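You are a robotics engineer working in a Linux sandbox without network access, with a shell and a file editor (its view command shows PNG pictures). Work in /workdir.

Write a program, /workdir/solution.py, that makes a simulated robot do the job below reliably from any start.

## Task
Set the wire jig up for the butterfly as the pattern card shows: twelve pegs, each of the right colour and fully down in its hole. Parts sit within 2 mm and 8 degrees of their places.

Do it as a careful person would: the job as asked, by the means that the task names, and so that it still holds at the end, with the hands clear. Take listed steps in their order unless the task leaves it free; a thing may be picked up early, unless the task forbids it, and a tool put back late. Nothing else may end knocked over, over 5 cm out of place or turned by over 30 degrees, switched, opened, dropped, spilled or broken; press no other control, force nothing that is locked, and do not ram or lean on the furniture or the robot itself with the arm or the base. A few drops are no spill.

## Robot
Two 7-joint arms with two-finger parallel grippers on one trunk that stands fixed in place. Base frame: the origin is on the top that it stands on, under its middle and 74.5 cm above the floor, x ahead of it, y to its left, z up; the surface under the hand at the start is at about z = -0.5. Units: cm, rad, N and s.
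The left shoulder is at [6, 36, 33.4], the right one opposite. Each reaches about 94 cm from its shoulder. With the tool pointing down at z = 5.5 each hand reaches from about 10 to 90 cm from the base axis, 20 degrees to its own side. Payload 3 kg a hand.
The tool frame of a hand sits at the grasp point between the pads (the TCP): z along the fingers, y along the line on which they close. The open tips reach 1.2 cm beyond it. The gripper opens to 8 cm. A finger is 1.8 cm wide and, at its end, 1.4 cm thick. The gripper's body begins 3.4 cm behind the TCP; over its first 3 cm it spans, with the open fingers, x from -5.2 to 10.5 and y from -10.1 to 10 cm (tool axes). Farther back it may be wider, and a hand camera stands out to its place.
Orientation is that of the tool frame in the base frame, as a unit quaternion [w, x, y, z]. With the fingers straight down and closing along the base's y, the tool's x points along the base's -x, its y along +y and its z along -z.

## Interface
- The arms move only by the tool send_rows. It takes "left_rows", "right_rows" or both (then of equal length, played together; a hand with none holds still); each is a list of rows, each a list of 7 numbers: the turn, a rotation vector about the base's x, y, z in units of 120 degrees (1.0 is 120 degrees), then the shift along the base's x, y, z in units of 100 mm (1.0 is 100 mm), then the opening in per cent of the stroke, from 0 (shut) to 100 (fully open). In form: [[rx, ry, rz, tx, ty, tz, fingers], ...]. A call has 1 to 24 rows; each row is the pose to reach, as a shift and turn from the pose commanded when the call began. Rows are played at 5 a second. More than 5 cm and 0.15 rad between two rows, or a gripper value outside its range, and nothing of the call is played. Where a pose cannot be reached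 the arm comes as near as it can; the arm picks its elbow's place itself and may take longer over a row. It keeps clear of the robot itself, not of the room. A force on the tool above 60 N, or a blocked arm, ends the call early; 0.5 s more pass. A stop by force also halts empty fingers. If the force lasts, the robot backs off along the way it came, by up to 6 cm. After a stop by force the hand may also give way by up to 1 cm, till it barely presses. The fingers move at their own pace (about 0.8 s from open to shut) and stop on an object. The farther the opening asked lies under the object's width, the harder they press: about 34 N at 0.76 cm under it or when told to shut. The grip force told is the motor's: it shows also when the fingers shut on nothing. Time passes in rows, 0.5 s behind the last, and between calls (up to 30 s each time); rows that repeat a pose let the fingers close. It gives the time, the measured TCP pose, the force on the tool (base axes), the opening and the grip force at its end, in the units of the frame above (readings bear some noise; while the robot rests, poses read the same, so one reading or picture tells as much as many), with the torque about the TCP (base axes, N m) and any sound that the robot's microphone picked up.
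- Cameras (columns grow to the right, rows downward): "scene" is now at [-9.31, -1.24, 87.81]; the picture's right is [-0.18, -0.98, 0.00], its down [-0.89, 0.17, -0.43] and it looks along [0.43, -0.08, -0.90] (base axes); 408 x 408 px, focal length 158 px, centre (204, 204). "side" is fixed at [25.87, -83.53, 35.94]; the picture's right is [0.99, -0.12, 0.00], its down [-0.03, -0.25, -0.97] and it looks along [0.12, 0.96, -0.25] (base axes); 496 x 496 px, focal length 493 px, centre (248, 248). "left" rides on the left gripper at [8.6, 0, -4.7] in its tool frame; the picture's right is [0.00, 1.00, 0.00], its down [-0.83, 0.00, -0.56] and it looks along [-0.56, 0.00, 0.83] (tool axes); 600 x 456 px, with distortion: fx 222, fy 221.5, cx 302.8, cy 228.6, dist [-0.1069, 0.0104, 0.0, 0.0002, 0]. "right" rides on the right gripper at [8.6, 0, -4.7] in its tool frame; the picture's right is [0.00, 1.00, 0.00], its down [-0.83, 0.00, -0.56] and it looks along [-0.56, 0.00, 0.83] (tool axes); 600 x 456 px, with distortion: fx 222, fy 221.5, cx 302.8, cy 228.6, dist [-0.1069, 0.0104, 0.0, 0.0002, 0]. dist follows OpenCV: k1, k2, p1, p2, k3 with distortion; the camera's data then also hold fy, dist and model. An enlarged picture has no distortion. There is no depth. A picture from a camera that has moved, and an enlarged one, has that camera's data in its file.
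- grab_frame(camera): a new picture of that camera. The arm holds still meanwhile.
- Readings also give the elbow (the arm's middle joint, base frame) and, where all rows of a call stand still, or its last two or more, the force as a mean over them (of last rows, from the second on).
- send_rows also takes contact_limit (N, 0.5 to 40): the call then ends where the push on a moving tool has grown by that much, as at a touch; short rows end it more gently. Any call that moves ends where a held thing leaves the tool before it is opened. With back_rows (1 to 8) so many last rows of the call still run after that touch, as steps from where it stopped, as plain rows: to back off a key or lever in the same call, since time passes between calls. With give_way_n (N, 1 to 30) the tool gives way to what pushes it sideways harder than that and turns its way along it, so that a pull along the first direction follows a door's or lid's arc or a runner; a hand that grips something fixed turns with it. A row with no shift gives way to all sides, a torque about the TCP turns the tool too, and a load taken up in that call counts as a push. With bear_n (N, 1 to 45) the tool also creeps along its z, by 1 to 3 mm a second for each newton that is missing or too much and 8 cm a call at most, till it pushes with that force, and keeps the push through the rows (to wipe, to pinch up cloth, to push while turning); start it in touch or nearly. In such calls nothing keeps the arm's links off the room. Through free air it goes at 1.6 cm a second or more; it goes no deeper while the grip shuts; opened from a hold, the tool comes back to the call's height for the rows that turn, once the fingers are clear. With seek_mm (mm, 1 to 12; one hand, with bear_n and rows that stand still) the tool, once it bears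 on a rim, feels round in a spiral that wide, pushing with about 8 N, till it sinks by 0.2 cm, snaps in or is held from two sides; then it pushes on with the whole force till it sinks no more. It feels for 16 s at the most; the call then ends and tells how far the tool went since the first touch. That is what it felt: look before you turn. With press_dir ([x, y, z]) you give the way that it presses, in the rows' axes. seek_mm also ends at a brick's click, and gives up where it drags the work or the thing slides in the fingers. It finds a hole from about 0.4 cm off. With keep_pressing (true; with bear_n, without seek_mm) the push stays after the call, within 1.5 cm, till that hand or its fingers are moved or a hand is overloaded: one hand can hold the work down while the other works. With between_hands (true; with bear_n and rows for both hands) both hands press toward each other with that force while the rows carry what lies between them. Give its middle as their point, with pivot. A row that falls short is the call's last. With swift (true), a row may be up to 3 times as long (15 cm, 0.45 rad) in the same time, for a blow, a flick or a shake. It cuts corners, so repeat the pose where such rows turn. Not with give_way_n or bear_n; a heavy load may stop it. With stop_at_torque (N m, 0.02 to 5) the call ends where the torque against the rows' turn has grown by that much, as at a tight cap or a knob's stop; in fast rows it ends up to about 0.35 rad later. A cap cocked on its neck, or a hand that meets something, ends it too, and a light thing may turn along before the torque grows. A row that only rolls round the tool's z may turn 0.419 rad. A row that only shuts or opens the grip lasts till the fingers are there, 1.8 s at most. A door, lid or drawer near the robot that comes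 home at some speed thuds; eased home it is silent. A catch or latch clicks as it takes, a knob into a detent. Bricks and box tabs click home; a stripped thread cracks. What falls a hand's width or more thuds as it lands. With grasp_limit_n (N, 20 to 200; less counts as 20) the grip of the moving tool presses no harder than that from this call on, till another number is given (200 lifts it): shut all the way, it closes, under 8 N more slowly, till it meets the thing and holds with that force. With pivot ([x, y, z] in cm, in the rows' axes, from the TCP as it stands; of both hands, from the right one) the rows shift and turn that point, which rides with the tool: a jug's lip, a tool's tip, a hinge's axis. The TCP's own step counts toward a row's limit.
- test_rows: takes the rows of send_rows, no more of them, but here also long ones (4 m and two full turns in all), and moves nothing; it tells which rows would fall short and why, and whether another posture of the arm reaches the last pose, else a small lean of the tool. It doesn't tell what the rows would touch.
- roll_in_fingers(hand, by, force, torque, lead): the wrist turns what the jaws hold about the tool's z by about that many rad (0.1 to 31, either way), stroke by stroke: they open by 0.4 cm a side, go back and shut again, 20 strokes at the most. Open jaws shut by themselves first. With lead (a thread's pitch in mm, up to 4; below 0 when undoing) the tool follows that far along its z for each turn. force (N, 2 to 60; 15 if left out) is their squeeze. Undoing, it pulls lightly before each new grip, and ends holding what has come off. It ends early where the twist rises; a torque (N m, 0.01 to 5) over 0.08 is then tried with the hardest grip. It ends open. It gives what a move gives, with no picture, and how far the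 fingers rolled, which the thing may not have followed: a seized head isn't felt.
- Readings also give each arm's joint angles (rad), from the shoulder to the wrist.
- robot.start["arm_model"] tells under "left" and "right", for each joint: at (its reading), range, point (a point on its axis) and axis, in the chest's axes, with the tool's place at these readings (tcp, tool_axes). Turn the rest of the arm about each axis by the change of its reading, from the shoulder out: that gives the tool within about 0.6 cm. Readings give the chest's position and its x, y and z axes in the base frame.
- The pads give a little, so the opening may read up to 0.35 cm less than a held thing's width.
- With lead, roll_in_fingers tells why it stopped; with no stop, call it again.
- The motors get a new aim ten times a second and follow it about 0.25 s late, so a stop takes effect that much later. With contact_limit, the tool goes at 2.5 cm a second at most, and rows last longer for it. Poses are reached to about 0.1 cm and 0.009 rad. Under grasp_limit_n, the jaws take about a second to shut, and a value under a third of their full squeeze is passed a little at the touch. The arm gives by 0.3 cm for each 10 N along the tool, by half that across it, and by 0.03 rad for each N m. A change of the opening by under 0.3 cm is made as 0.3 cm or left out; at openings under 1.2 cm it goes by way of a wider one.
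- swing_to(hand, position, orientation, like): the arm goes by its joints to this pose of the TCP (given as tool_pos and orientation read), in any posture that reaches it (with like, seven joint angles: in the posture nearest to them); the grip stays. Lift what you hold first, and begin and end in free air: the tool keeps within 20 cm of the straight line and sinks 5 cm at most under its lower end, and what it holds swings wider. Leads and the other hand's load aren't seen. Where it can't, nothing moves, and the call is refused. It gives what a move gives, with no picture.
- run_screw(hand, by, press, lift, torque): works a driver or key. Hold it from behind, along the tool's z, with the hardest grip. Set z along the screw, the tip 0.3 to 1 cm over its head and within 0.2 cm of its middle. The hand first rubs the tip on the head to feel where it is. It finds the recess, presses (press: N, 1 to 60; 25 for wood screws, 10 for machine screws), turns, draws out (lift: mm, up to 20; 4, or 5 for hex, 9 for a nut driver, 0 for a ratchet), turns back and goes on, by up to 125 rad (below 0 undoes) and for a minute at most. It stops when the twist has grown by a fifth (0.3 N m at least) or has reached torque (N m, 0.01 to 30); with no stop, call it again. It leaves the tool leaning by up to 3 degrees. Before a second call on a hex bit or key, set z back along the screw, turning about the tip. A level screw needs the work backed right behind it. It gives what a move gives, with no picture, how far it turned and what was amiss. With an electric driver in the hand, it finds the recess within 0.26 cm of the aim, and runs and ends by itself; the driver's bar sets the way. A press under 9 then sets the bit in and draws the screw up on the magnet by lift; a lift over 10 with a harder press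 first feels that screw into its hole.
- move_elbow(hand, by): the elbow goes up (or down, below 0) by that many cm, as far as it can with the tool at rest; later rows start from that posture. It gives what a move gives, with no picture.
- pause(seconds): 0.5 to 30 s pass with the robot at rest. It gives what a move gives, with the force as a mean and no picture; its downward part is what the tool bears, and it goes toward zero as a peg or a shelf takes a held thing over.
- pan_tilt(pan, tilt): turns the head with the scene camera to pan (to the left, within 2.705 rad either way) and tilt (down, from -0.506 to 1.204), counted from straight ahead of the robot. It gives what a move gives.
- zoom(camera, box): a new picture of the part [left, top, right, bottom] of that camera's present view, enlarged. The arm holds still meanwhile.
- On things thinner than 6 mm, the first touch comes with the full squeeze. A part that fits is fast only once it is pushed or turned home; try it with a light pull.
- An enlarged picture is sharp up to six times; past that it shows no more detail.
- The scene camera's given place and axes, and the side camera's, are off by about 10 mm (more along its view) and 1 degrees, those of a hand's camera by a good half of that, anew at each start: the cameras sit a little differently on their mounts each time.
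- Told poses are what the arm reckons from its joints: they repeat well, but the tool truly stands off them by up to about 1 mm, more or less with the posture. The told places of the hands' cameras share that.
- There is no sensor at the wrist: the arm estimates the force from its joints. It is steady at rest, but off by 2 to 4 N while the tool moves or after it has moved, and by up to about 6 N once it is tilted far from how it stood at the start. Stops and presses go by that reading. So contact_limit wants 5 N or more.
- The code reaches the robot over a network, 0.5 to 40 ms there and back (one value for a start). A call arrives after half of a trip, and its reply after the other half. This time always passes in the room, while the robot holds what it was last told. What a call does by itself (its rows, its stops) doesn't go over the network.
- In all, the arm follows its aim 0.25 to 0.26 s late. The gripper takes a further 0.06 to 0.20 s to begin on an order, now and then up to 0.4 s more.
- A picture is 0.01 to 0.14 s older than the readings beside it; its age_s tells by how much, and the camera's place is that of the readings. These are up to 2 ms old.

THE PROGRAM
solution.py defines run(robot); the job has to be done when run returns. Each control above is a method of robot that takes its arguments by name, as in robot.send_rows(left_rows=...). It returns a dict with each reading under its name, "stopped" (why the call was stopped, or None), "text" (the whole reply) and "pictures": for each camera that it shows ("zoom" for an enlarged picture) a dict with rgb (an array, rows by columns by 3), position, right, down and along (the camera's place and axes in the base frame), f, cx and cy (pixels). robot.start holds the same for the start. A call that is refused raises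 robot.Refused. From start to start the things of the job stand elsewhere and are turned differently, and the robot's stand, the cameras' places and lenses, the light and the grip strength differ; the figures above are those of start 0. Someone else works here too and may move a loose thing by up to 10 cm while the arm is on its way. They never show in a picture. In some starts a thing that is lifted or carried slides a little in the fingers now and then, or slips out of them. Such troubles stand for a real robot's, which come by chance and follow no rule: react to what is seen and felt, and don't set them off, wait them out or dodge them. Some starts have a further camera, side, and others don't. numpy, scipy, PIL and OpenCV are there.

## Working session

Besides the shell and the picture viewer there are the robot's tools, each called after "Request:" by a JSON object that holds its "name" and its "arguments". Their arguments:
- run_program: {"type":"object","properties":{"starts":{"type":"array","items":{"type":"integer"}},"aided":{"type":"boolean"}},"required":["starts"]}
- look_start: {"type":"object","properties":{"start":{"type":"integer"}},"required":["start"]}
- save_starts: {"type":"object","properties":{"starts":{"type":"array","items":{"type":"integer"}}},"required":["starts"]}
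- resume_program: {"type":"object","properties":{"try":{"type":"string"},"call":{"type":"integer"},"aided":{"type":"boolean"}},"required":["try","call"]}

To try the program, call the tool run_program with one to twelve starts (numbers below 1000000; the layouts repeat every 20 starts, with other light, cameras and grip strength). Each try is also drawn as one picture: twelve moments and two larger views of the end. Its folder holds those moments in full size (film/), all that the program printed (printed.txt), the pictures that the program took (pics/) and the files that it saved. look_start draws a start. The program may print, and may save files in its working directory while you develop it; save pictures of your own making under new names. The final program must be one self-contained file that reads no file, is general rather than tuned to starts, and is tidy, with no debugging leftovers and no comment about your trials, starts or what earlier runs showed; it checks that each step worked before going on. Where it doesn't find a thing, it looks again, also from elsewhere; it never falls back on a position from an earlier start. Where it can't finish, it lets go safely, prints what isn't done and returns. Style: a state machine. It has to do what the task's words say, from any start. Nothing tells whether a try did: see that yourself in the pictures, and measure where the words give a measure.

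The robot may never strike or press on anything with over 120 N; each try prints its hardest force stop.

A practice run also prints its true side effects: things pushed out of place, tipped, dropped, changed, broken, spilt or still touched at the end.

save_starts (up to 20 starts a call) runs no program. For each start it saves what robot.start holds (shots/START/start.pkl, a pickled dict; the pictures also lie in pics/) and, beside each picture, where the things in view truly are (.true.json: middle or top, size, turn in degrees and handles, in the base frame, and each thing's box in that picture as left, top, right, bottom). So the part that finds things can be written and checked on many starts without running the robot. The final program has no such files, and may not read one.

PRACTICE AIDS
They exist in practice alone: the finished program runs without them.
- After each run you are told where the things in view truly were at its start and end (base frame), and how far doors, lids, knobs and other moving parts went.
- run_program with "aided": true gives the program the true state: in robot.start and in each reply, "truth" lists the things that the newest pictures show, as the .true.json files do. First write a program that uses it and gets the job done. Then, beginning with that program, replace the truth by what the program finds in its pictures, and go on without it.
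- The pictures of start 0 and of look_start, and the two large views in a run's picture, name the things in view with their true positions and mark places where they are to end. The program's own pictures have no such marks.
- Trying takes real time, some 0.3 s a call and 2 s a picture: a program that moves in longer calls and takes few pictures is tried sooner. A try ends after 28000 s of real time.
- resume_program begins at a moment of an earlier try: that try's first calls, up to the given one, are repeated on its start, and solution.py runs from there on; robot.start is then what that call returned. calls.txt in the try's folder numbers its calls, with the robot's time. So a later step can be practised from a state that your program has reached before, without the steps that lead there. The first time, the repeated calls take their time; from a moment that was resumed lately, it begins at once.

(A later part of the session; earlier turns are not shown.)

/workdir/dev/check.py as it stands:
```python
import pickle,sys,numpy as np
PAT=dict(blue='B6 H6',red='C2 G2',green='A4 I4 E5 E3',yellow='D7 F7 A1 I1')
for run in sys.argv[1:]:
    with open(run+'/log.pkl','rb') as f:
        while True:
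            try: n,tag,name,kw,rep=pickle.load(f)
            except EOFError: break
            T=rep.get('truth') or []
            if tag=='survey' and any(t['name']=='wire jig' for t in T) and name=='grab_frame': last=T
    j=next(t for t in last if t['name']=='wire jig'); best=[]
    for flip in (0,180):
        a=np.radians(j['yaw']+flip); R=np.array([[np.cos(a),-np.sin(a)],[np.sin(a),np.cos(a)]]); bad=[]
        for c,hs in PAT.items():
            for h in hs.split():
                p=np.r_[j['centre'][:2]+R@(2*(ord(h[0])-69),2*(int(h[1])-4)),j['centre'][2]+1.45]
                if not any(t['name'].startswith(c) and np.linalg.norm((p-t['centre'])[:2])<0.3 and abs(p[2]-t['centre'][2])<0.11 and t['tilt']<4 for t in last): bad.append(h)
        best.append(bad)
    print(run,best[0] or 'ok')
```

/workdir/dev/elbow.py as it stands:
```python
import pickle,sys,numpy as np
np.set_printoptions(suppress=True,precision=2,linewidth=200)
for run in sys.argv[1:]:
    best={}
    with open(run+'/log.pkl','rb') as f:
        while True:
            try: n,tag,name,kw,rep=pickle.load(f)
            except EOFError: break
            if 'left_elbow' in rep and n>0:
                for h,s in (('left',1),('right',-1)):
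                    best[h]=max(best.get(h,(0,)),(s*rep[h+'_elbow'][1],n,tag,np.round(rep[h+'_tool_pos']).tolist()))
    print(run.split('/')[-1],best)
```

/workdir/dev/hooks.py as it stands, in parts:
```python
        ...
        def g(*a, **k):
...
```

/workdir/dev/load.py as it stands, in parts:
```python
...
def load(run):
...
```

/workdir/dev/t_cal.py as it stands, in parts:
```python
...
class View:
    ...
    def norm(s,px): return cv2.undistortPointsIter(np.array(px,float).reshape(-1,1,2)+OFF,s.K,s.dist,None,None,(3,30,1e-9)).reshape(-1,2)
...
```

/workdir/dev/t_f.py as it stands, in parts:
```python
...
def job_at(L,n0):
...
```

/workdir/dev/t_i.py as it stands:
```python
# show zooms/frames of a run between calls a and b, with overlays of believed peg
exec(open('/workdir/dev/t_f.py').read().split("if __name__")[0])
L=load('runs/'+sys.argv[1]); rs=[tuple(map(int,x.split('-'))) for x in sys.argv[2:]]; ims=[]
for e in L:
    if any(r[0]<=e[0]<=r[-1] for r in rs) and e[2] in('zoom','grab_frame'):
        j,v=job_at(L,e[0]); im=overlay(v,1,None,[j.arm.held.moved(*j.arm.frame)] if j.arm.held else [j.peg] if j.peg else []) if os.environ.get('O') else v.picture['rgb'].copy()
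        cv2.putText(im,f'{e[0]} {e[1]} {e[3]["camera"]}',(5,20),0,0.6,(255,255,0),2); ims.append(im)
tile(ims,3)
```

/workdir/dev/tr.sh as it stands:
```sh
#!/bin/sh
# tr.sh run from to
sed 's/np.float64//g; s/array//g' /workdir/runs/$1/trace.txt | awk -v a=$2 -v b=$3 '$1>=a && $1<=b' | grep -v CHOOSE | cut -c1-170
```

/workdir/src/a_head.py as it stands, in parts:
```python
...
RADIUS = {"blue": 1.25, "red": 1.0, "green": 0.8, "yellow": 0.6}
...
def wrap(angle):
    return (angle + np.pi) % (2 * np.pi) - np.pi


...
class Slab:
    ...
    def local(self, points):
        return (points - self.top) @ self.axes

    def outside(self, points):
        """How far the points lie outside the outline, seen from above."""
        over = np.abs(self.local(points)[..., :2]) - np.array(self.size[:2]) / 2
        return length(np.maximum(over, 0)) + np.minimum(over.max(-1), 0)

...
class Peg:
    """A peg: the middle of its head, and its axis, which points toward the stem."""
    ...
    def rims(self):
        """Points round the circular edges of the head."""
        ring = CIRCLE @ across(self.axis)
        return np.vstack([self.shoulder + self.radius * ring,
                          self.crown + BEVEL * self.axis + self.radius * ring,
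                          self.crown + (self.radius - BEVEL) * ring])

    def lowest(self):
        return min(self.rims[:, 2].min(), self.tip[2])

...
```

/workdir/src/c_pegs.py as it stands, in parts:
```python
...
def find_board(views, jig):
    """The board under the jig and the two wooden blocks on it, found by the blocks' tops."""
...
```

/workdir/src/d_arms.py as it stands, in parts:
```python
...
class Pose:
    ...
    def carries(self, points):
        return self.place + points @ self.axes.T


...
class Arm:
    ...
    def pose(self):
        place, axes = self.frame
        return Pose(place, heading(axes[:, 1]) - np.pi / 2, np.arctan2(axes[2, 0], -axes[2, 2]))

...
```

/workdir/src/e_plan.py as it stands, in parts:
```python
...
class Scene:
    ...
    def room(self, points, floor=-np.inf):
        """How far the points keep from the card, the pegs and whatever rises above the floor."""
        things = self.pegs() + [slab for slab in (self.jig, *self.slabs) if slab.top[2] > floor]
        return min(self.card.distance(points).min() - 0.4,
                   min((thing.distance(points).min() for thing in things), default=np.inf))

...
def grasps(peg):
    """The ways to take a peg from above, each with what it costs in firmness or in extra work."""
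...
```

Request:
{"name": "run_program", "arguments": {"starts": [60,69,72,65,73,70], "aided": true}}

```text
start 60: the program ran to its end; ended at 582 s after 723 calls; force stops 0; side effects: none; picture: runs/015_start60/film.png
truly, at the start (base frame, cm): wire jig middle [27.4, -2.2, 1.2], turned -103.0 degrees; blue jig peg middle [22.2, 16.0, 1.9], turned -97.0 degrees; blue jig peg middle [24.6, -18.1, 2.4], turned -103.0 degrees; red jig peg middle [32.1, 13.2, 2.4], turned -103.0 degrees; red jig peg middle [23.5, -22.8, 2.4], turned -103.0 degrees; green jig peg middle [36.7, 12.1, 2.4], turned -103.0 degrees; green jig peg middle [28.2, -23.9, 2.4], turned -103.0 degrees; green jig peg middle [28.5, 19.0, 2.4], turned -103.0 degrees; green jig peg middle [20.0, -17.0, 2.4], turned -103.0 degrees; yellow jig peg middle [37.8, 16.8, 2.4], turned -103.0 degrees; yellow jig peg middle [18.9, -21.7, 2.4], turned -103.0 degrees; yellow jig peg middle [33.2, 17.9, 2.4], turned -103.0 degrees; yellow jig peg middle [29.3, -19.2, 2.4], turned -103.0 degrees; pattern card middle [56.4, -2.3, 12.7], turned -99.0 degrees; peg block middle [24.1, -20.4, 1.1], turned -103.0 degrees; peg block middle [32.6, 15.6, 1.1], turned -103.0 degrees
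truly, at the end (base frame, cm): wire jig middle [27.4, -2.2, 1.2], turned -103.0 degrees; blue jig peg middle [29.9, -9.0, 2.6], turned -166.0 degrees; blue jig peg middle [32.6, 2.7, 2.6], turned -104.0 degrees; red jig peg middle [24.4, 2.6, 2.6], turned -103.0 degrees; red jig peg middle [22.5, -5.2, 2.6], turned -93.0 degrees; green jig peg middle [29.3, -2.7, 2.6], turned -103.0 degrees; green jig peg middle [25.5, -10.0, 2.6], turned -103.0 degrees; green jig peg middle [29.2, 5.5, 2.6], turned -103.0 degrees; green jig peg middle [25.4, -1.8, 2.6], turned -172.0 degrees; yellow jig peg middle [33.6, -1.7, 2.6], turned -103.0 degrees; yellow jig peg middle [32.7, -5.6, 2.6], turned -103.0 degrees; yellow jig peg middle [23.4, 6.9, 2.6], turned -104.0 degrees; yellow jig peg middle [19.7, -8.6, 2.6], turned -104.0 degrees
120 DROPPED blue [23.39 14.35  7.86]
120 INSERT: the held thing left the tool
433 DROPPED green [ 23.33 -12.79   7.87]
433 INSERT: the held thing left the tool
554 DROPPED green [ 26.85 -16.94   7.8 ]
554 INSERT: the held thing left the tool
723 All pegs are set as the card shows.

start 69: the program ran to its end; ended at 1039 s after 1168 calls; force stops 0; side effects: none; picture: runs/015_start69/film.png
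truly, at the start (base frame, cm): wire jig middle [33.9, -6.5, 1.2], turned -92.0 degrees; blue jig peg middle [28.1, 5.9, 1.5], turned -1.0 degrees; blue jig peg middle [32.7, -22.1, 2.5], turned -91.0 degrees; red jig peg middle [33.1, 10.1, 2.5], turned -91.0 degrees; red jig peg middle [32.7, -26.9, 2.5], turned -91.0 degrees; green jig peg middle [37.9, 10.0, 2.5], turned -91.0 degrees; green jig peg middle [37.5, -27.0, 2.5], turned -91.0 degrees; green jig peg middle [28.4, 14.9, 2.5], turned -91.0 degrees; green jig peg middle [27.9, -22.1, 2.5], turned -91.0 degrees; yellow jig peg middle [38.0, 14.8, 2.5], turned -91.0 degrees; yellow jig peg middle [27.9, -26.9, 2.5], turned -91.0 degrees; yellow jig peg middle [33.2, 14.9, 2.5], turned -91.0 degrees; yellow jig peg middle [37.5, -22.2, 2.5], turned -91.0 degrees; pattern card middle [57.6, 4.3, 12.8], turned -87.0 degrees; peg block middle [32.7, -24.5, 1.1], turned -91.0 degrees; peg block middle [33.1, 12.5, 1.1], turned -91.0 degrees
truly, at the end (base frame, cm): wire jig middle [33.7, -6.7, 1.2], turned -92.0 degrees; blue jig peg middle [37.4, -12.8, 2.7], turned -103.0 degrees; blue jig peg middle [37.9, -0.8, 2.7], turned -91.0 degrees; red jig peg middle [29.9, -2.5, 2.7], turned -91.0 degrees; red jig peg middle [29.5, -10.5, 2.7], turned -91.0 degrees; green jig peg middle [35.6, -6.8, 2.7], turned -91.0 degrees; green jig peg middle [33.3, -14.7, 2.7], turned -91.0 degrees; green jig peg middle [34.0, 1.4, 2.7], turned -91.0 degrees; green jig peg middle [35.0, -19.4, 1.1], turned 104.0 degrees; yellow jig peg middle [39.8, -4.9, 2.7], turned -91.0 degrees; yellow jig peg middle [28.0, 1.6, 2.7], turned 168.0 degrees; yellow jig peg middle [39.6, -8.9, 2.7], turned 131.0 degrees; yellow jig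 peg middle [27.3, -14.4, 2.7], turned -92.0 degrees
188 DROPPED yellow [35.59  7.77  7.93]
188 INSERT: the held thing left the tool
366 DROPPED yellow [ 33.32 -18.66   7.9 ]
366 INSERT: the held thing left the tool
427 VERIFY: the jig is not where it was seen
664 DROPPED green [ 32.24 -16.14   7.85]
664 INSERT: the held thing left the tool
841 GRIP: there is no room to take the green peg
885 GRIP: there is no room to take the green peg
933 GRIP: there is no room to take the green peg
977 GRIP: there is no room to take the green peg
1168 Not done: green peg in E3

start 72: the program ran to its end; ended at 597 s after 841 calls; force stops 0; side effects: none; picture: runs/015_start72/film.png
truly, at the start (base frame, cm): wire jig middle [26.8, 0.9, 0.9], turned -76.0 degrees; blue jig peg middle [13.2, 14.6, 1.7], turned 38.0 degrees; blue jig peg middle [31.8, -14.4, 2.2], turned -76.0 degrees; red jig peg middle [23.8, 16.8, 2.2], turned -76.0 degrees; red jig peg middle [33.0, -19.1, 2.2], turned -76.0 degrees; green jig peg middle [28.4, 18.0, 2.2], turned -76.0 degrees; green jig peg middle [37.7, -17.9, 2.2], turned -76.0 degrees; green jig peg middle [17.8, 22.9, 1.7], turned -64.0 degrees; green jig peg middle [27.2, -15.6, 2.2], turned -76.0 degrees; yellow jig peg middle [27.2, 22.6, 2.2], turned -76.0 degrees; yellow jig peg middle [28.4, -20.3, 2.2], turned -76.0 degrees; yellow jig peg middle [22.6, 21.4, 2.2], turned -76.0 degrees; yellow jig peg middle [36.5, -13.2, 2.2], turned -76.0 degrees; pattern card middle [48.3, 15.0, 12.5], turned -78.0 degrees; peg block middle [23.2, 19.1, 0.8], turned -76.0 degrees; wire jig board middle [26.8, 0.9, -0.4], turned -76.0 degrees
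truly, at the end (base frame, cm): wire jig middle [26.8, 0.9, 0.9], turned -76.0 degrees; blue jig peg middle [29.2, 7.7, 2.4], turned 38.0 degrees; blue jig peg middle [32.2, -3.9, 2.4], turned -76.0 degrees; red jig peg middle [22.0, 3.8, 2.4], turned -79.0 degrees; red jig peg middle [23.9, -4.0, 2.4], turned -76.0 degrees; green jig peg middle [28.8, 1.4, 2.4], turned -28.0 degrees; green jig peg middle [24.9, 0.4, 2.4], turned -39.0 degrees; green jig peg middle [24.9, 8.7, 2.4], turned -155.0 degrees; green jig peg middle [28.8, -6.9, 2.4], turned -76.0 degrees; yellow jig peg middle [23.0, -8.3, 2.4], turned 12.0 degrees; yellow jig peg middle [33.2, 0.4, 2.4], turned -76.0 degrees; yellow jig peg middle [32.2, 4.3, 2.4], turned -77.0 degrees; yellow jig peg middle [19.0, 7.2, 2.4], turned -77.0 degrees
333 DROPPED yellow [31.16  7.84  7.66]
333 INSERT: the held thing left the tool
441 DROPPED green [28.56 10.58  7.59]
441 INSERT: the held thing left the tool
721 DROPPED green [28.15 -4.14  7.6 ]
721 INSERT: the held thing left the tool
841 All pegs are set as the card shows.

start 65: the program ran to its end; ended at 795 s after 1038 calls; force stops 0; side effects: none; picture: runs/015_start65/film.png
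truly, at the start (base frame, cm): wire jig middle [25.4, 7.7, 1.6], turned -87.0 degrees; blue jig peg middle [16.4, 22.5, 2.0], turned 93.0 degrees; blue jig peg middle [27.1, -8.4, 2.9], turned -87.0 degrees; red jig peg middle [25.6, 23.8, 2.9], turned -87.0 degrees; red jig peg middle [27.3, -13.2, 2.9], turned -87.0 degrees; green jig peg middle [30.4, 24.0, 2.9], turned -87.0 degrees; green jig peg middle [32.1, -12.9, 2.9], turned -87.0 degrees; green jig peg middle [20.6, 28.4, 2.9], turned -87.0 degrees; green jig peg middle [22.3, -8.6, 2.9], turned -87.0 degrees; yellow jig peg middle [30.2, 28.8, 2.9], turned -87.0 degrees; yellow jig peg middle [22.5, -13.4, 2.9], turned -87.0 degrees; yellow jig peg middle [25.4, 28.6, 2.9], turned -87.0 degrees; yellow jig peg middle [31.9, -8.2, 2.9], turned -87.0 degrees; pattern card middle [49.5, 20.2, 13.2], turned -88.0 degrees; peg block middle [25.5, 26.2, 1.5], turned -87.0 degrees
truly, at the end (base frame, cm): wire jig middle [25.2, 7.6, 1.6], turned -88.0 degrees; blue jig peg middle [29.0, 13.8, 3.1], turned 56.0 degrees; blue jig peg middle [29.5, 1.8, 3.1], turned -83.0 degrees; red jig peg middle [21.1, 11.5, 3.1], turned -88.0 degrees; red jig peg middle [21.4, 3.5, 3.1], turned -88.0 degrees; green jig peg middle [25.6, -0.4, 3.1], turned -39.0 degrees; green jig peg middle [23.2, 7.6, 3.1], turned -52.0 degrees; green jig peg middle [24.9, 15.6, 3.1], turned 152.0 degrees; green jig peg middle [27.2, 7.7, 3.1], turned -88.0 degrees; yellow jig peg middle [31.2, 9.9, 3.1], turned -88.0 degrees; yellow jig peg middle [19.6, -0.6, 3.1], turned 42.0 degrees; yellow jig peg middle [18.9, 15.4, 3.1], turned -98.0 degrees; yellow jig peg middle [31.3, 5.9, 3.1], turned -88.0 degrees
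323 DROPPED green [27.64  9.58  8.31]
323 INSERT: the held thing left the tool
467 DROPPED yellow [31.35  5.89  8.25]
467 INSERT: the held thing left the tool
684 DROPPED green [26.19  0.75  8.29]
684 INSERT: the held thing left the tool
790 INSERT: something is in the way above hole I1
1038 All pegs are set as the card shows.

start 73: the program ran to its end; ended at 728 s after 889 calls; force stops 0; side effects: none; picture: runs/015_start73/film.png
truly, at the start (base frame, cm): wire jig middle [27.6, 1.8, 1.0], turned -23.0 degrees; blue jig peg middle [18.7, 21.3, 1.7], turned -88.0 degrees; blue jig peg middle [26.6, -13.5, 2.2], turned -95.0 degrees; red jig peg middle [29.2, 18.6, 2.2], turned -95.0 degrees; red jig peg middle [26.2, -18.2, 2.2], turned -95.0 degrees; green jig peg middle [34.0, 18.2, 2.2], turned -95.0 degrees; green jig peg middle [31.0, -18.6, 2.2], turned -95.0 degrees; green jig peg middle [24.8, 23.8, 2.2], turned -95.0 degrees; green jig peg middle [21.8, -13.1, 2.2], turned -95.0 degrees; yellow jig peg middle [34.4, 23.0, 2.2], turned -95.0 degrees; yellow jig peg middle [21.4, -17.8, 2.2], turned -95.0 degrees; yellow jig peg middle [29.6, 23.4, 2.2], turned -95.0 degrees; yellow jig peg middle [31.4, -13.9, 2.2], turned -95.0 degrees; pattern card middle [52.6, -4.1, 12.5], turned -97.0 degrees; peg block middle [29.4, 21.0, 0.9], turned -95.0 degrees; peg block middle [26.4, -15.9, 0.9], turned -95.0 degrees
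truly, at the end (base frame, cm): wire jig middle [27.6, 1.8, 1.0], turned -23.0 degrees; blue jig peg middle [23.8, 7.9, 2.4], turned -9.0 degrees; blue jig peg middle [34.8, 3.1, 2.4], turned -96.0 degrees; red jig peg middle [29.7, -3.5, 2.4], turned -95.0 degrees; red jig peg middle [22.3, -0.3, 2.4], turned -96.0 degrees; green jig peg middle [35.0, -1.4, 2.4], turned -95.0 degrees; green jig peg middle [20.3, 5.0, 2.4], turned -66.0 degrees; green jig peg middle [28.5, 3.7, 2.4], turned -95.0 degrees; green jig peg middle [26.8, 0.0, 2.4], turned -84.0 degrees; yellow jig peg middle [28.2, 8.1, 2.4], turned -95.0 degrees; yellow jig peg middle [32.6, -6.9, 2.4], turned -94.0 degrees; yellow jig peg middle [31.9, 6.5, 2.4], turned -98.0 degrees; yellow jig peg middle [17.9, -0.5, 2.4], turned -95.0 degrees
106 INSPECT: the blue peg is not where it was seen
226 DROPPED yellow [30.84 15.9   7.61]
226 INSERT: the held thing left the tool
276 INSERT: stopped in row 5 (right hand): the held thing left the tool; the commanded pose is now the measured one
635 DROPPED green [ 27.77 -11.35   7.59]
635 INSERT: the held thing left the tool
889 All pegs are set as the card shows.

start 70: the program ran to its end; ended at 638 s after 764 calls; force stops 0; side effects: none; picture: runs/015_start70/film.png
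truly, at the start (base frame, cm): wire jig middle [27.6, 1.4, 0.9], turned -76.0 degrees; blue jig peg middle [14.1, 17.3, 1.7], turned 58.0 degrees; blue jig peg middle [32.4, -14.0, 2.2], turned -76.0 degrees; red jig peg middle [24.7, 17.3, 2.2], turned -76.0 degrees; red jig peg middle [33.5, -18.6, 2.2], turned -76.0 degrees; green jig peg middle [29.4, 18.4, 2.2], turned -76.0 degrees; green jig peg middle [38.2, -17.5, 2.2], turned -76.0 degrees; green jig peg middle [18.9, 20.8, 2.2], turned -76.0 degrees; green jig peg middle [27.7, -15.1, 2.2], turned -76.0 degrees; yellow jig peg middle [28.2, 23.1, 2.2], turned -76.0 degrees; yellow jig peg middle [28.8, -19.8, 2.2], turned -76.0 degrees; yellow jig peg middle [23.6, 22.0, 2.2], turned -76.0 degrees; yellow jig peg middle [37.0, -12.8, 2.2], turned -76.0 degrees; peg block middle [32.9, -16.3, 0.8], turned -76.0 degrees; pattern card middle [52.6, 7.4, 12.5], turned -75.0 degrees; wire jig board middle [27.6, 1.4, -0.4], turned -76.0 degrees
truly, at the end (base frame, cm): wire jig middle [27.5, 1.4, 0.9], turned -76.0 degrees; blue jig peg middle [29.9, 8.1, 2.4], turned 68.0 degrees; blue jig peg middle [32.8, -3.5, 2.4], turned 163.0 degrees; red jig peg middle [24.6, -3.5, 2.4], turned -79.0 degrees; red jig peg middle [22.7, 4.3, 2.4], turned -78.0 degrees; green jig peg middle [29.4, 1.9, 2.4], turned -76.0 degrees; green jig peg middle [25.6, 0.9, 2.4], turned -77.0 degrees; green jig peg middle [25.6, 9.1, 2.4], turned -76.0 degrees; green jig peg middle [29.4, -6.4, 2.4], turned -76.0 degrees; yellow jig peg middle [33.8, 0.9, 2.4], turned -76.0 degrees; yellow jig peg middle [23.6, -7.8, 2.4], turned -76.0 degrees; yellow jig peg middle [32.9, 4.7, 2.4], turned -77.0 degrees; yellow jig peg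 middle [19.7, 7.7, 2.4], turned -76.0 degrees
224 DROPPED red [23.8  11.73  7.68]
224 INSERT: the held thing left the tool
470 DROPPED blue [32.66 -5.29  7.67]
470 INSERT: the held thing left the tool
764 All pegs are set as the card shows.
```

```bash
cd /workdir && python3 dev/check.py runs/015*; python3 dev/elbow.py runs/015*; dev/tr.sh 015_start69 385 460 | grep -v "^[0-9]*       [a-z]* .*tilt 0/0";  dev/tr.sh 015_start69 820 890| grep -v "   jig"; O=1 python3 dev/t_i.py 015_start69 415-427 825-841
```

```text
runs/015_start60 ok
runs/015_start65 ok
runs/015_start69 ['E3']
runs/015_start70 ok
runs/015_start72 ok
runs/015_start73 ok
015_start60 {'left': (42.71, 344, 'hand_over', [36.0, 6.0, 26.0]), 'right': (42.4, 674, 'hand_over', [36.0, -6.0, 26.0])}
015_start65 {'left': (43.6, 377, 'hand_over', [35.0, 6.0, 27.0]), 'right': (42.69, 770, 'hand_over', [36.0, -6.0, 26.0])}
015_start69 {'left': (42.51, 609, 'hand_over', [36.0, 6.0, 26.0]), 'right': (42.61, 478, 'hand_over', [36.0, -6.0, 26.0])}
015_start70 {'left': (42.4, 678, 'hand_over', [36.0, 6.0, 26.0]), 'right': (42.58, 594, 'hand_over', [36.0, -6.0, 26.0])}
015_start72 {'left': (43.59, 528, 'hand_over', [35.0, 6.0, 27.0]), 'right': (38.82, 786, 'choose', [40.0, -14.0, 33.0])}
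015_start73 {'left': (42.31, 412, 'hand_over', [36.0, 6.0, 26.0]), 'right': (42.5, 840, 'hand_over', [36.0, -6.0, 26.0])}
392    jig [33.9  -6.61  2.14] -92.1
392    filled 5 loose 7
392       yellow [36.39  6.03  1.01] err [-0.01 -0.07  0.11] tilt 90/90
392 INSPECT left t 326.7
393    grasp [ 33.31 -18.67   3.25] -90 0.0 1.2 2.2 0.16
405    peg yellow [ 33.31 -18.63   2.05] err [ 0.01 -0.03  0.05] tilt 0/0 [ 0.  0. -1.] [0.93 0.98 1.  ]
405 GRIP left t 339.4
406    grasp [ 33.31 -18.63   3.25] -90 0.0 1.2 2.2 0.16
409    feel False [-0.01 -0.02 -0.01] [0.4 0.9 0.9]
413 INSERT left t 345.9
414    seat F7 [39.83 -8.82  3.88] 0
418    jig [33.92 -6.61  2.16] -92.12
419    hold  [0.   0.   0.64] [39.84 -8.81  6.66] err [ 0.04 -0.01  0.06] tilt 0/0
420    feel False [ 0.01 -0.08  0.04] [ 0.3  0.3 -0.5]
421    feel True [ 0.07 -0.04  2.08] [-0.3  2.1 -0.4]
423    feel True [ 0.53 -0.1   1.34] [ 0.4  1.6 -0.4]
424 VERIFY left t 364.9
427 !! VERIFY: the jig is not where it was seen
427 RECOVER left t 367.0
429 FIND_JIG left t 369.5
433    jig [33.69 -6.68  2.18] -92.36
433 READ_CARD left t 371.9
437 SURVEY left t 374.3
452    jig [33.69 -6.65  2.16] -92.37
452    filled 5 loose 7
452       yellow [36.23  5.99  1.02] err [ 0.03 -0.01  0.12] tilt 90/90
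452       yellow [40.73 -8.96  2.54] err [ 0.13 -0.06 -0.16] tilt 90/90
452 INSPECT left t 384.1
453    grasp [40.18 -8.95  3.29] -1 0.0 1.2 2.2 0.0
820    feel False [ 0.01 -0.03 -0.01] [-0.7 -0.4  0.7]
821    feel True [ 0.06 -0.02  1.48] [0.5 1.4 0.1]
822    feel True [-0.01 -0.    1.14] [0.2 1.  1.8]
823 VERIFY left t 706.1
827    set True yellow [0.01 0.01 0.  ] [1.] -0.3
827 INSPECT left t 708.1
828    grasp [ 34.95 -19.07   1.76] 104 0 3.3000000000000003 4.300000000000001 0.79
841    peg green [ 35.08 -19.48   1.15] err [ 0.08 -0.08  0.05] tilt 90/90 [-0.97 -0.24  0.  ] [0.68 0.87 0.65]
841 GRIP left t 723.6
841 !! GRIP: there is no room to take the green peg
841 RECOVER left t 723.6
844 FIND_JIG left t 734.8
848 READ_CARD left t 737.1
852 SURVEY left t 739.5
867    filled 11 loose 1
867       green [ 35.02 -19.46   1.23] err [ 0.02 -0.06  0.13] tilt 90/90
872 INSPECT right t 759.0
873    grasp [ 34.93 -19.07   1.78] 283 0 3.3000000000000003 4.300000000000001 0.79
885    peg green [ 35.09 -19.41   1.23] err [ 0.09 -0.01  0.13] tilt 90/90 [-0.97 -0.25  0.  ] [1.   0.93 0.97]
885 GRIP right t 767.1
885 !! GRIP: there is no room to take the green peg
885 RECOVER right t 767.1
```

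View /workdir/v/a.png

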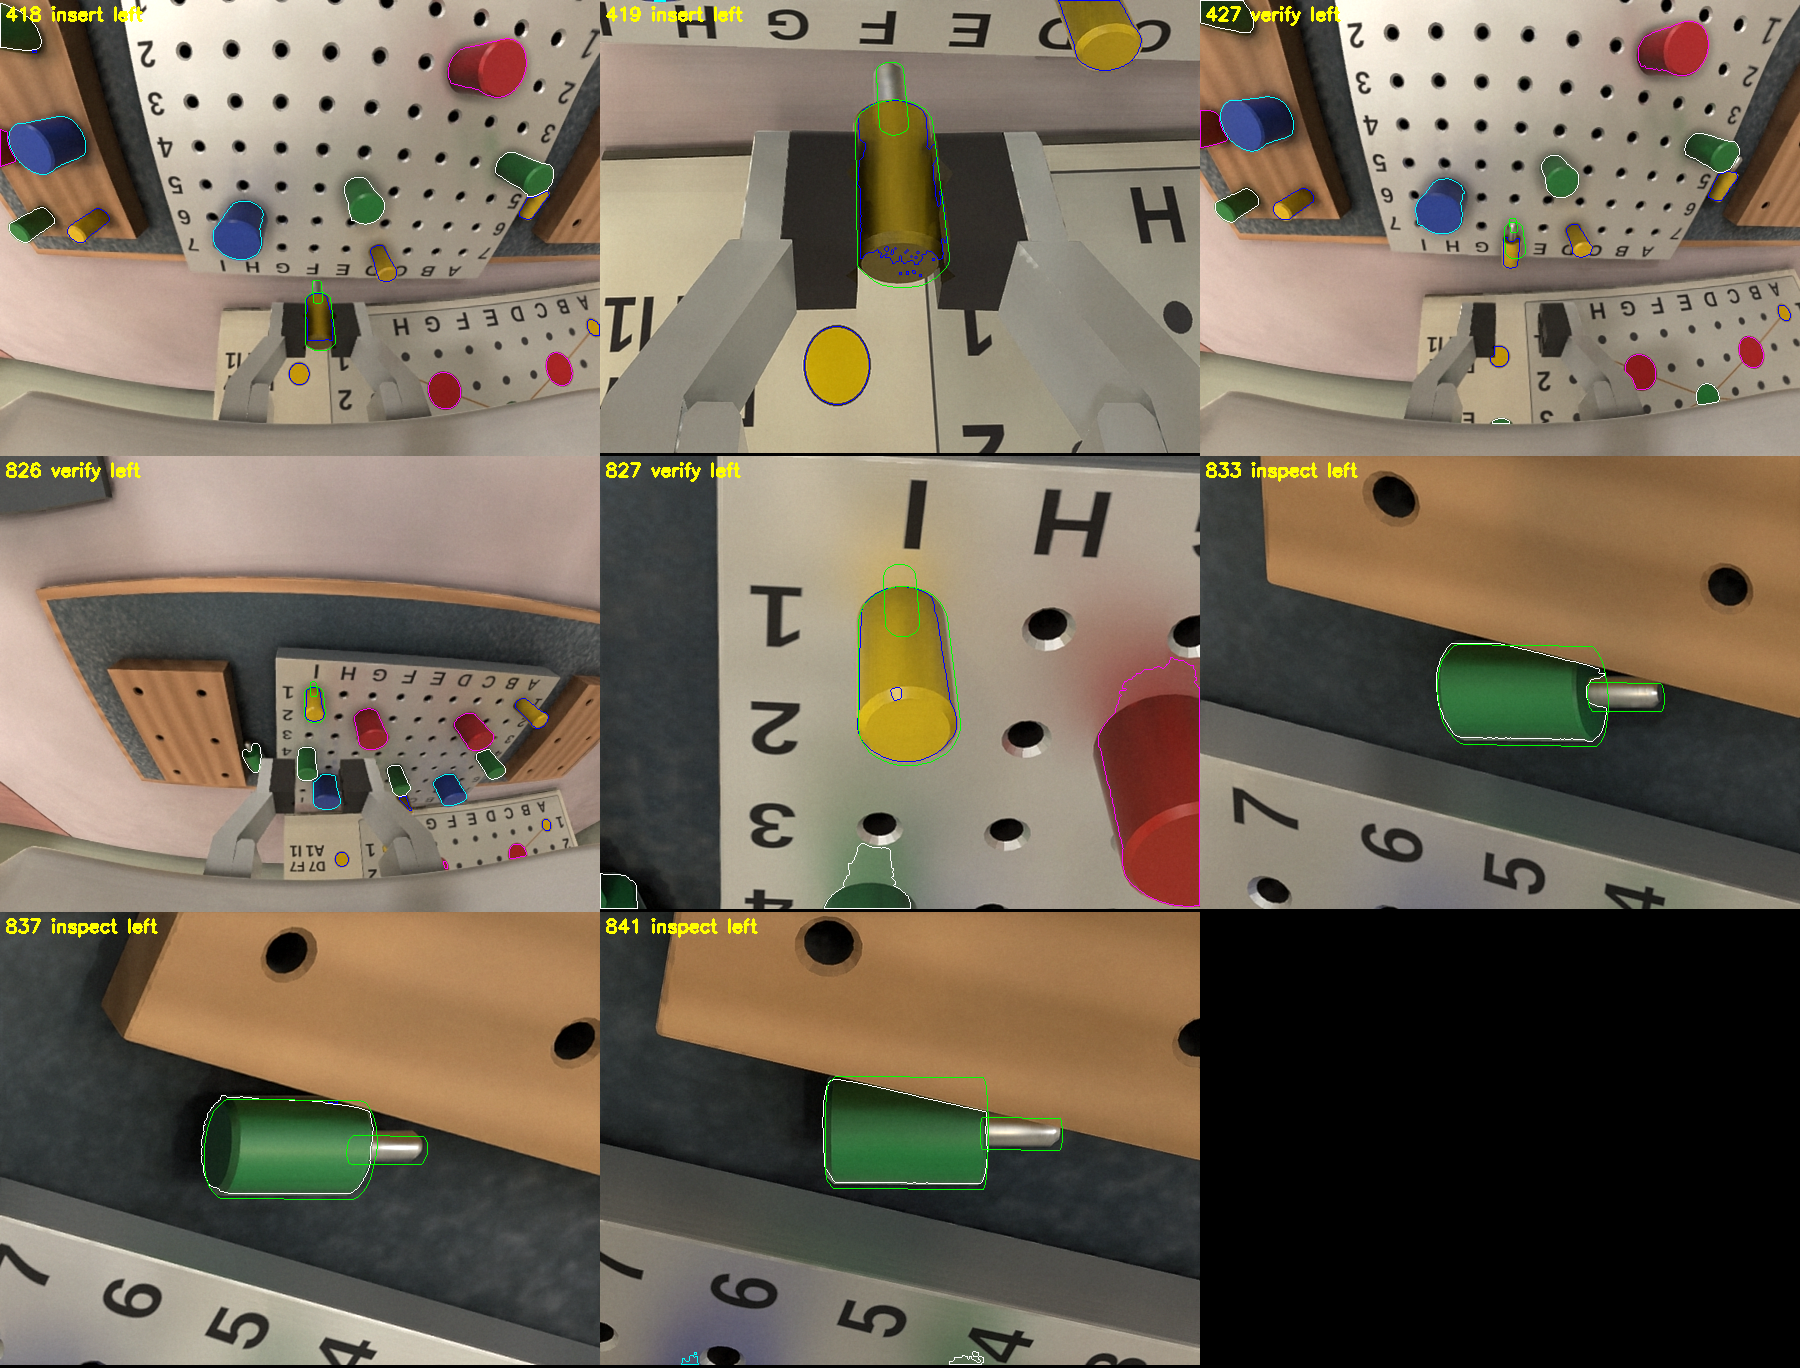

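```bash
cd /workdir && python3 - <<'E'
import pickle
with open('runs/015_start69/log.pkl','rb') as f:
    while True:
        e=pickle.load(f)
        if 419<=e[0]<=425 and e[2]!='state':
            r=e[4]; print(e[0],e[2],r['time'],r['left_tool_pos'],r['left_width'],r['stopped'],[(t['centre'],t['tilt']) for t in r.get('truth') or [] if 'yellow' in t['name'] and t['centre'][0]>38 and t['centre'][1]<-7 and t['centre'][1]>-11])
        if e[0]>425: break
E
dev/tr.sh 015_start65 776 850 | grep -v "^[0-9]*       [a-z]* .*tilt 0/0"; dev/tr.sh 015_start73 255 310 | grep -v "^[0-9]*       [a-z]* .*tilt 0/0"
cat > dev/mc.py <<'E'
exec(open('/workdir/dev/t_f.py').read().split("if __name__")[0])
from functools import lru_cache
hp=lru_cache(None)(hand_points)
L=load('runs/013_start44'); vs=[]
for e in L:
    if e[2]=='grab_frame' and e[1]=='survey' and len(vs)<3: j,v=job_at(L,e[0]); vs.append(v)
s=j.scene; s.slabs=find_board(vs,s.jig); rng=np.random.default_rng(0); res=Counter()
nodes=list(s.card.pattern)
for k in range(4000):
    node=nodes[rng.integers(12)]; c=s.card.pattern[node]; r=RADIUS[c]; n=rng.integers(12)
    s.filled=set([x for x in sorted(nodes) if x!=node][:n]); s.loose=[]
    p=s.jig.top+s.jig.axes@[rng.uniform(-15,15),rng.uniform(-8,8),0]; a=rng.uniform(0,6.3)
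    on=s.jig.outside(p)<0; p[2]=(s.jig.top[2] if on else s.jig.board_z)+r
    peg=Peg(c,p,[np.cos(a),np.sin(a),0]); pts=np.vstack([peg.rims,peg.tip,(peg.rims[:36]+peg.rims[36:72])/2])
    if s.room(pts,peg.lowest()+0.4)<0.0 or sum(v for kk,v in res.items() if kk[0]==on)>=60: continue
    ok=any(s.room(g.pose.carries(hp(round(g.opening,1))),peg.lowest()+0.4)>0.05 for g in sorted(grasps(peg),key=lambda g:g.cost))
    res[(bool(on),ok)]+=1
    if not ok: print(on,c,n,s.jig.local(p)[:2],round(np.degrees(wrap(a-s.jig.yaw))))
print(res)
E
python3 dev/mc.py | tail -1
```

```text
776    hold  [-1.05 -0.    0.67] [29.42  6.56 18.02] err [-0.08 -0.04  0.02] tilt 91/91
777    feel False [-0.02  0.05 -0.  ] [-0.8  1.  -0.6]
782 INSERT right t 574.7
783    seat I1 [19.48 -0.6   5.1 ] 0
788    jig [25.19  7.6   2.58] -87.71
789    hold  [0.01 0.   1.4 ] [19.44 -0.6   7.13] err [-0.06 -0.    0.03] tilt 0/1
790    feel True [-0.03  0.01  0.49] [ 0.7  0.2 -0.3]
790 !! INSERT: something is in the way above hole I1
790 RECOVER right t 584.2
793 FIND_JIG right t 589.5
797    jig [25.22  7.61  2.5 ] -87.61
797 READ_CARD right t 591.9
801 SURVEY right t 594.2
816    jig [25.25  7.61  2.49] -87.63
816    filled 10 loose 2
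816       blue [16.38 22.48  2.  ] err [-0.02 -0.02  0.  ] tilt 90/90
821 INSPECT left t 613.6
822    grasp [19.62 -0.61  4.28] 0 0.0 1.2 2.2 0.0
834    peg yellow [19.55 -0.56  3.05] err [-0.05  0.04 -0.05] tilt 0/0 [ 0.  0. -1.] [1. 1. 1.]
839 INSPECT right t 629.6
265    peg yellow [30.84 15.94  1.72] err [0.14 0.04 0.02] tilt 0/0 [ 0.  0. -1.] [0.95 0.97 0.98]
265 GRIP right t 200.5
266    grasp [30.84 15.94  3.37] 0 0.0 1.2 2.2 0.13
269    feel False [0.02 0.01 0.01] [-0.1  0.6  0.4]
273 INSERT right t 206.4
274    seat F7 [31.97  6.48  4.04] 0
276 !! INSERT: stopped in row 5 (right hand): the held thing left the tool; the commanded pose is now the measured one
276 RECOVER right t 208.3
279 FIND_JIG right t 211.3
283    jig [27.76  1.79  1.86] -23.64
283 READ_CARD right t 213.7
287 SURVEY right t 216.0
302    jig [27.74  1.78  1.84] -23.64
302    filled 2 loose 10
302       blue [20.78 23.4   1.7 ] err [ 0.18 -0.    0.  ] tilt 180/180
302 INSPECT right t 224.2
303    grasp [31.98  6.46  3.66] 0 0.0 1.2 2.2 0.0
Counter({(True, True): 56, (False, False): 31, (False, True): 29, (True, False): 4})Traceback (most recent call last):
  File "<stdin>", line 6, in <module>
KeyError: 'time'
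```

```bash
cd /workdir && cat > dev/calls.py <<'E'
import pickle,sys,numpy as np
run,a,b,h=sys.argv[1],int(sys.argv[2]),int(sys.argv[3]),sys.argv[4]
with open(f'runs/{run}/log.pkl','rb') as f:
    while True:
        e=pickle.load(f); r=e[4]
        if a<=e[0]<=b and 'time' in r:
            print(e[0],e[1],e[2],r['time'],r[h+'_tool_pos'],r[h+'_width'],r[h+'_grip_force'],(r['stopped'] or '')[:70],[(t['centre'],t['tilt']) for t in r.get('truth') or [] if 'jig peg' in t['name'] and np.linalg.norm(np.subtract(t['centre'],r[h+'_tool_pos'])[:2])<2.5],[l for l in r['text'].split('\n') if 'sound' in l or 'hear' in l])
        if e[0]>b: break
E
python3 dev/calls.py 015_start69 409 427 left; echo; python3 dev/calls.py 015_start73 269 278 right; echo; python3 dev/calls.py 015_start65 777 792 right; grep -c "left the tool" runs/*/calls.txt | grep -v ":0"; python3 dev/calls.py 015_start73 220 228 right;
```

```text
409 grip send_rows 342.5 [33.3, -18.65, 3.24] 2.2 0.0  [([33.3, -18.6, 2.0], 0)] []
410 grip pause 343.6 [33.28, -18.64, 3.23] 2.2 0.1  [([33.3, -18.6, 2.0], 0)] []
412 grip send_rows 344.8 [33.28, -18.64, 3.23] 1.08 33.9  [([33.3, -18.6, 2.0], 0)] []
413 grip send_rows 345.9 [33.29, -18.64, 7.89] 1.08 33.8  [([33.3, -18.6, 6.6], 1)] []
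416 insert send_rows 349.1 [39.82, -8.83, 7.84] 1.08 33.8  [([39.8, -8.8, 6.6], 0)] []
417 insert pause 350.1 [39.85, -8.81, 7.85] 1.08 33.8  [([39.8, -8.8, 6.6], 0)] []
420 insert send_rows 351.8 [39.86, -8.91, 5.54] 1.05 33.8  [([40.5, -8.9, 3.5], 25)] []
421 insert send_rows 353.1 [39.92, -8.87, 5.38] 1.05 33.7 stopped in row 4 (left hand): the force on the tool changed by as much [([40.5, -8.8, 3.4], 27)] []
422 insert send_rows 361.2 [40.54, -8.93, 4.34] 1.05 33.8 stopped in row 1 (left hand): it sank and bears again, or is held from [([40.8, -8.9, 2.9], 68)] []
423 insert send_rows 363.8 [40.38, -8.93, 4.04] 1.05 33.8 stopped in row 10 (left hand): the force on the tool changed by as muc [([40.6, -8.9, 2.8], 85)] []
424 insert send_rows 364.9 [40.38, -8.93, 4.12] 1.95 0.0  [([40.6, -8.9, 2.7], 90)] []
425 verify send_rows 366.0 [40.36, -8.85, 9.06] 1.95 0.0  [([40.6, -8.9, 2.7], 90)] []
426 verify pause 367.0 [40.36, -8.87, 9.05] 1.95 0.1  [([40.6, -8.9, 2.7], 90)] []

269 grip send_rows 203.2 [30.86, 15.95, 3.38] 2.2 0.0  [([30.7, 15.9, 1.7], 0)] []
270 grip pause 204.2 [30.86, 15.94, 3.4] 2.2 0.1  [([30.7, 15.9, 1.7], 0)] []
272 grip send_rows 205.1 [30.86, 15.94, 3.4] 1.1 28.3  [([30.7, 15.9, 1.7], 0)] []
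273 grip send_rows 206.4 [30.87, 15.93, 8.0] 1.1 28.3  [([30.7, 15.9, 6.3], 0)] []
276 insert send_rows 208.3 [31.94, 6.48, 8.05] 0.0 22.0 stopped in row 5 (right hand): the held thing left the tool; the comma [([31.9, 6.5, 2.4], 0)] []
277 recover send_rows 209.3 [31.94, 6.48, 8.04] 1.0 0.0  [([31.9, 6.5, 2.4], 0)] []
278 recover send_rows 210.6 [29.94, 8.0, 17.96] 1.0 0.1  [([31.9, 6.5, 2.4], 0)] []

777 hand_over send_rows 568.1 [31.0, 2.99, 18.02] 2.35 0.1  [([29.5, 1.8, 3.1], 0), ([30.2, 4.8, 18.0], 90)] []
778 hand_over send_rows 569.2 [31.02, 3.0, 18.02] 1.1 36.0  [([29.5, 1.8, 3.1], 0), ([30.2, 4.8, 18.0], 90)] []
779 hand_over send_rows 570.3 [30.99, 2.99, 18.01] 1.1 36.4  [([29.5, 1.8, 3.1], 0), ([30.2, 4.8, 18.0], 90)] []
780 hand_over send_rows 571.3 [31.0, 2.99, 18.01] 1.1 35.9  [([29.5, 1.8, 3.1], 0), ([30.2, 4.8, 18.0], 90)] []
781 hand_over send_rows 572.8 [31.0, 2.99, 18.01] 1.1 35.6  [([29.5, 1.8, 3.1], 0), ([30.2, 4.7, 18.0], 90)] []
782 hand_over swing_to 574.7 [31.0, 3.0, 18.0] 1.1 36.1  [([29.5, 1.8, 3.1], 0), ([30.2, 4.8, 18.0], 90)] []
784 insert send_rows 577.9 [31.11, 3.01, 18.01] 1.1 35.9  [([29.5, 1.8, 3.1], 0), ([31.1, 3.0, 16.1], 1)] []
786 insert send_rows 581.6 [19.44, -0.65, 9.04] 1.1 35.7  [([19.5, -0.7, 7.1], 1)] []
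787 insert pause 582.7 [19.45, -0.6, 9.08] 1.1 35.7  [([19.5, -0.6, 7.1], 1)] []
790 insert send_rows 584.2 [19.5, -0.62, 7.17] 0.0 28.0 stopped in row 4 (right hand): the held thing left the tool; the comma [([19.6, -0.6, 3.1], 0)] []
791 recover send_rows 585.1 [19.51, -0.63, 7.16] 0.99 0.0  [([19.6, -0.6, 3.1], 0)] []
792 recover send_rows 587.0 [29.99, 8.02, 17.99] 0.99 0.1  [([31.2, 9.9, 3.1], 0), ([31.3, 5.9, 3.1], 0)] []
220 grip send_rows 166.2 [29.77, 23.4, 7.61] 1.09 28.5  [([29.6, 23.4, 6.4], 0)] []
223 insert send_rows 167.6 [30.85, 15.88, 7.61] 1.09 27.9  [([30.7, 15.9, 6.4], 0)] []
224 insert send_rows 168.8 [30.84, 15.9, 7.62] 1.58 0.0  [([30.7, 15.9, 1.7], 0)] []
225 insert send_rows 169.5 [30.84, 15.9, 7.62] 1.58 0.1  [([30.7, 15.9, 1.7], 0)] []
226 insert send_rows 170.6 [30.84, 15.9, 7.61] 0.0 22.0  [([30.7, 15.9, 1.7], 0)] []
227 recover send_rows 171.6 [30.84, 15.9, 7.61] 1.0 0.2  [([30.7, 15.9, 1.7], 0)] []
228 recover send_rows 173.1 [30.01, 7.99, 17.96] 1.0 0.0  [] []
```

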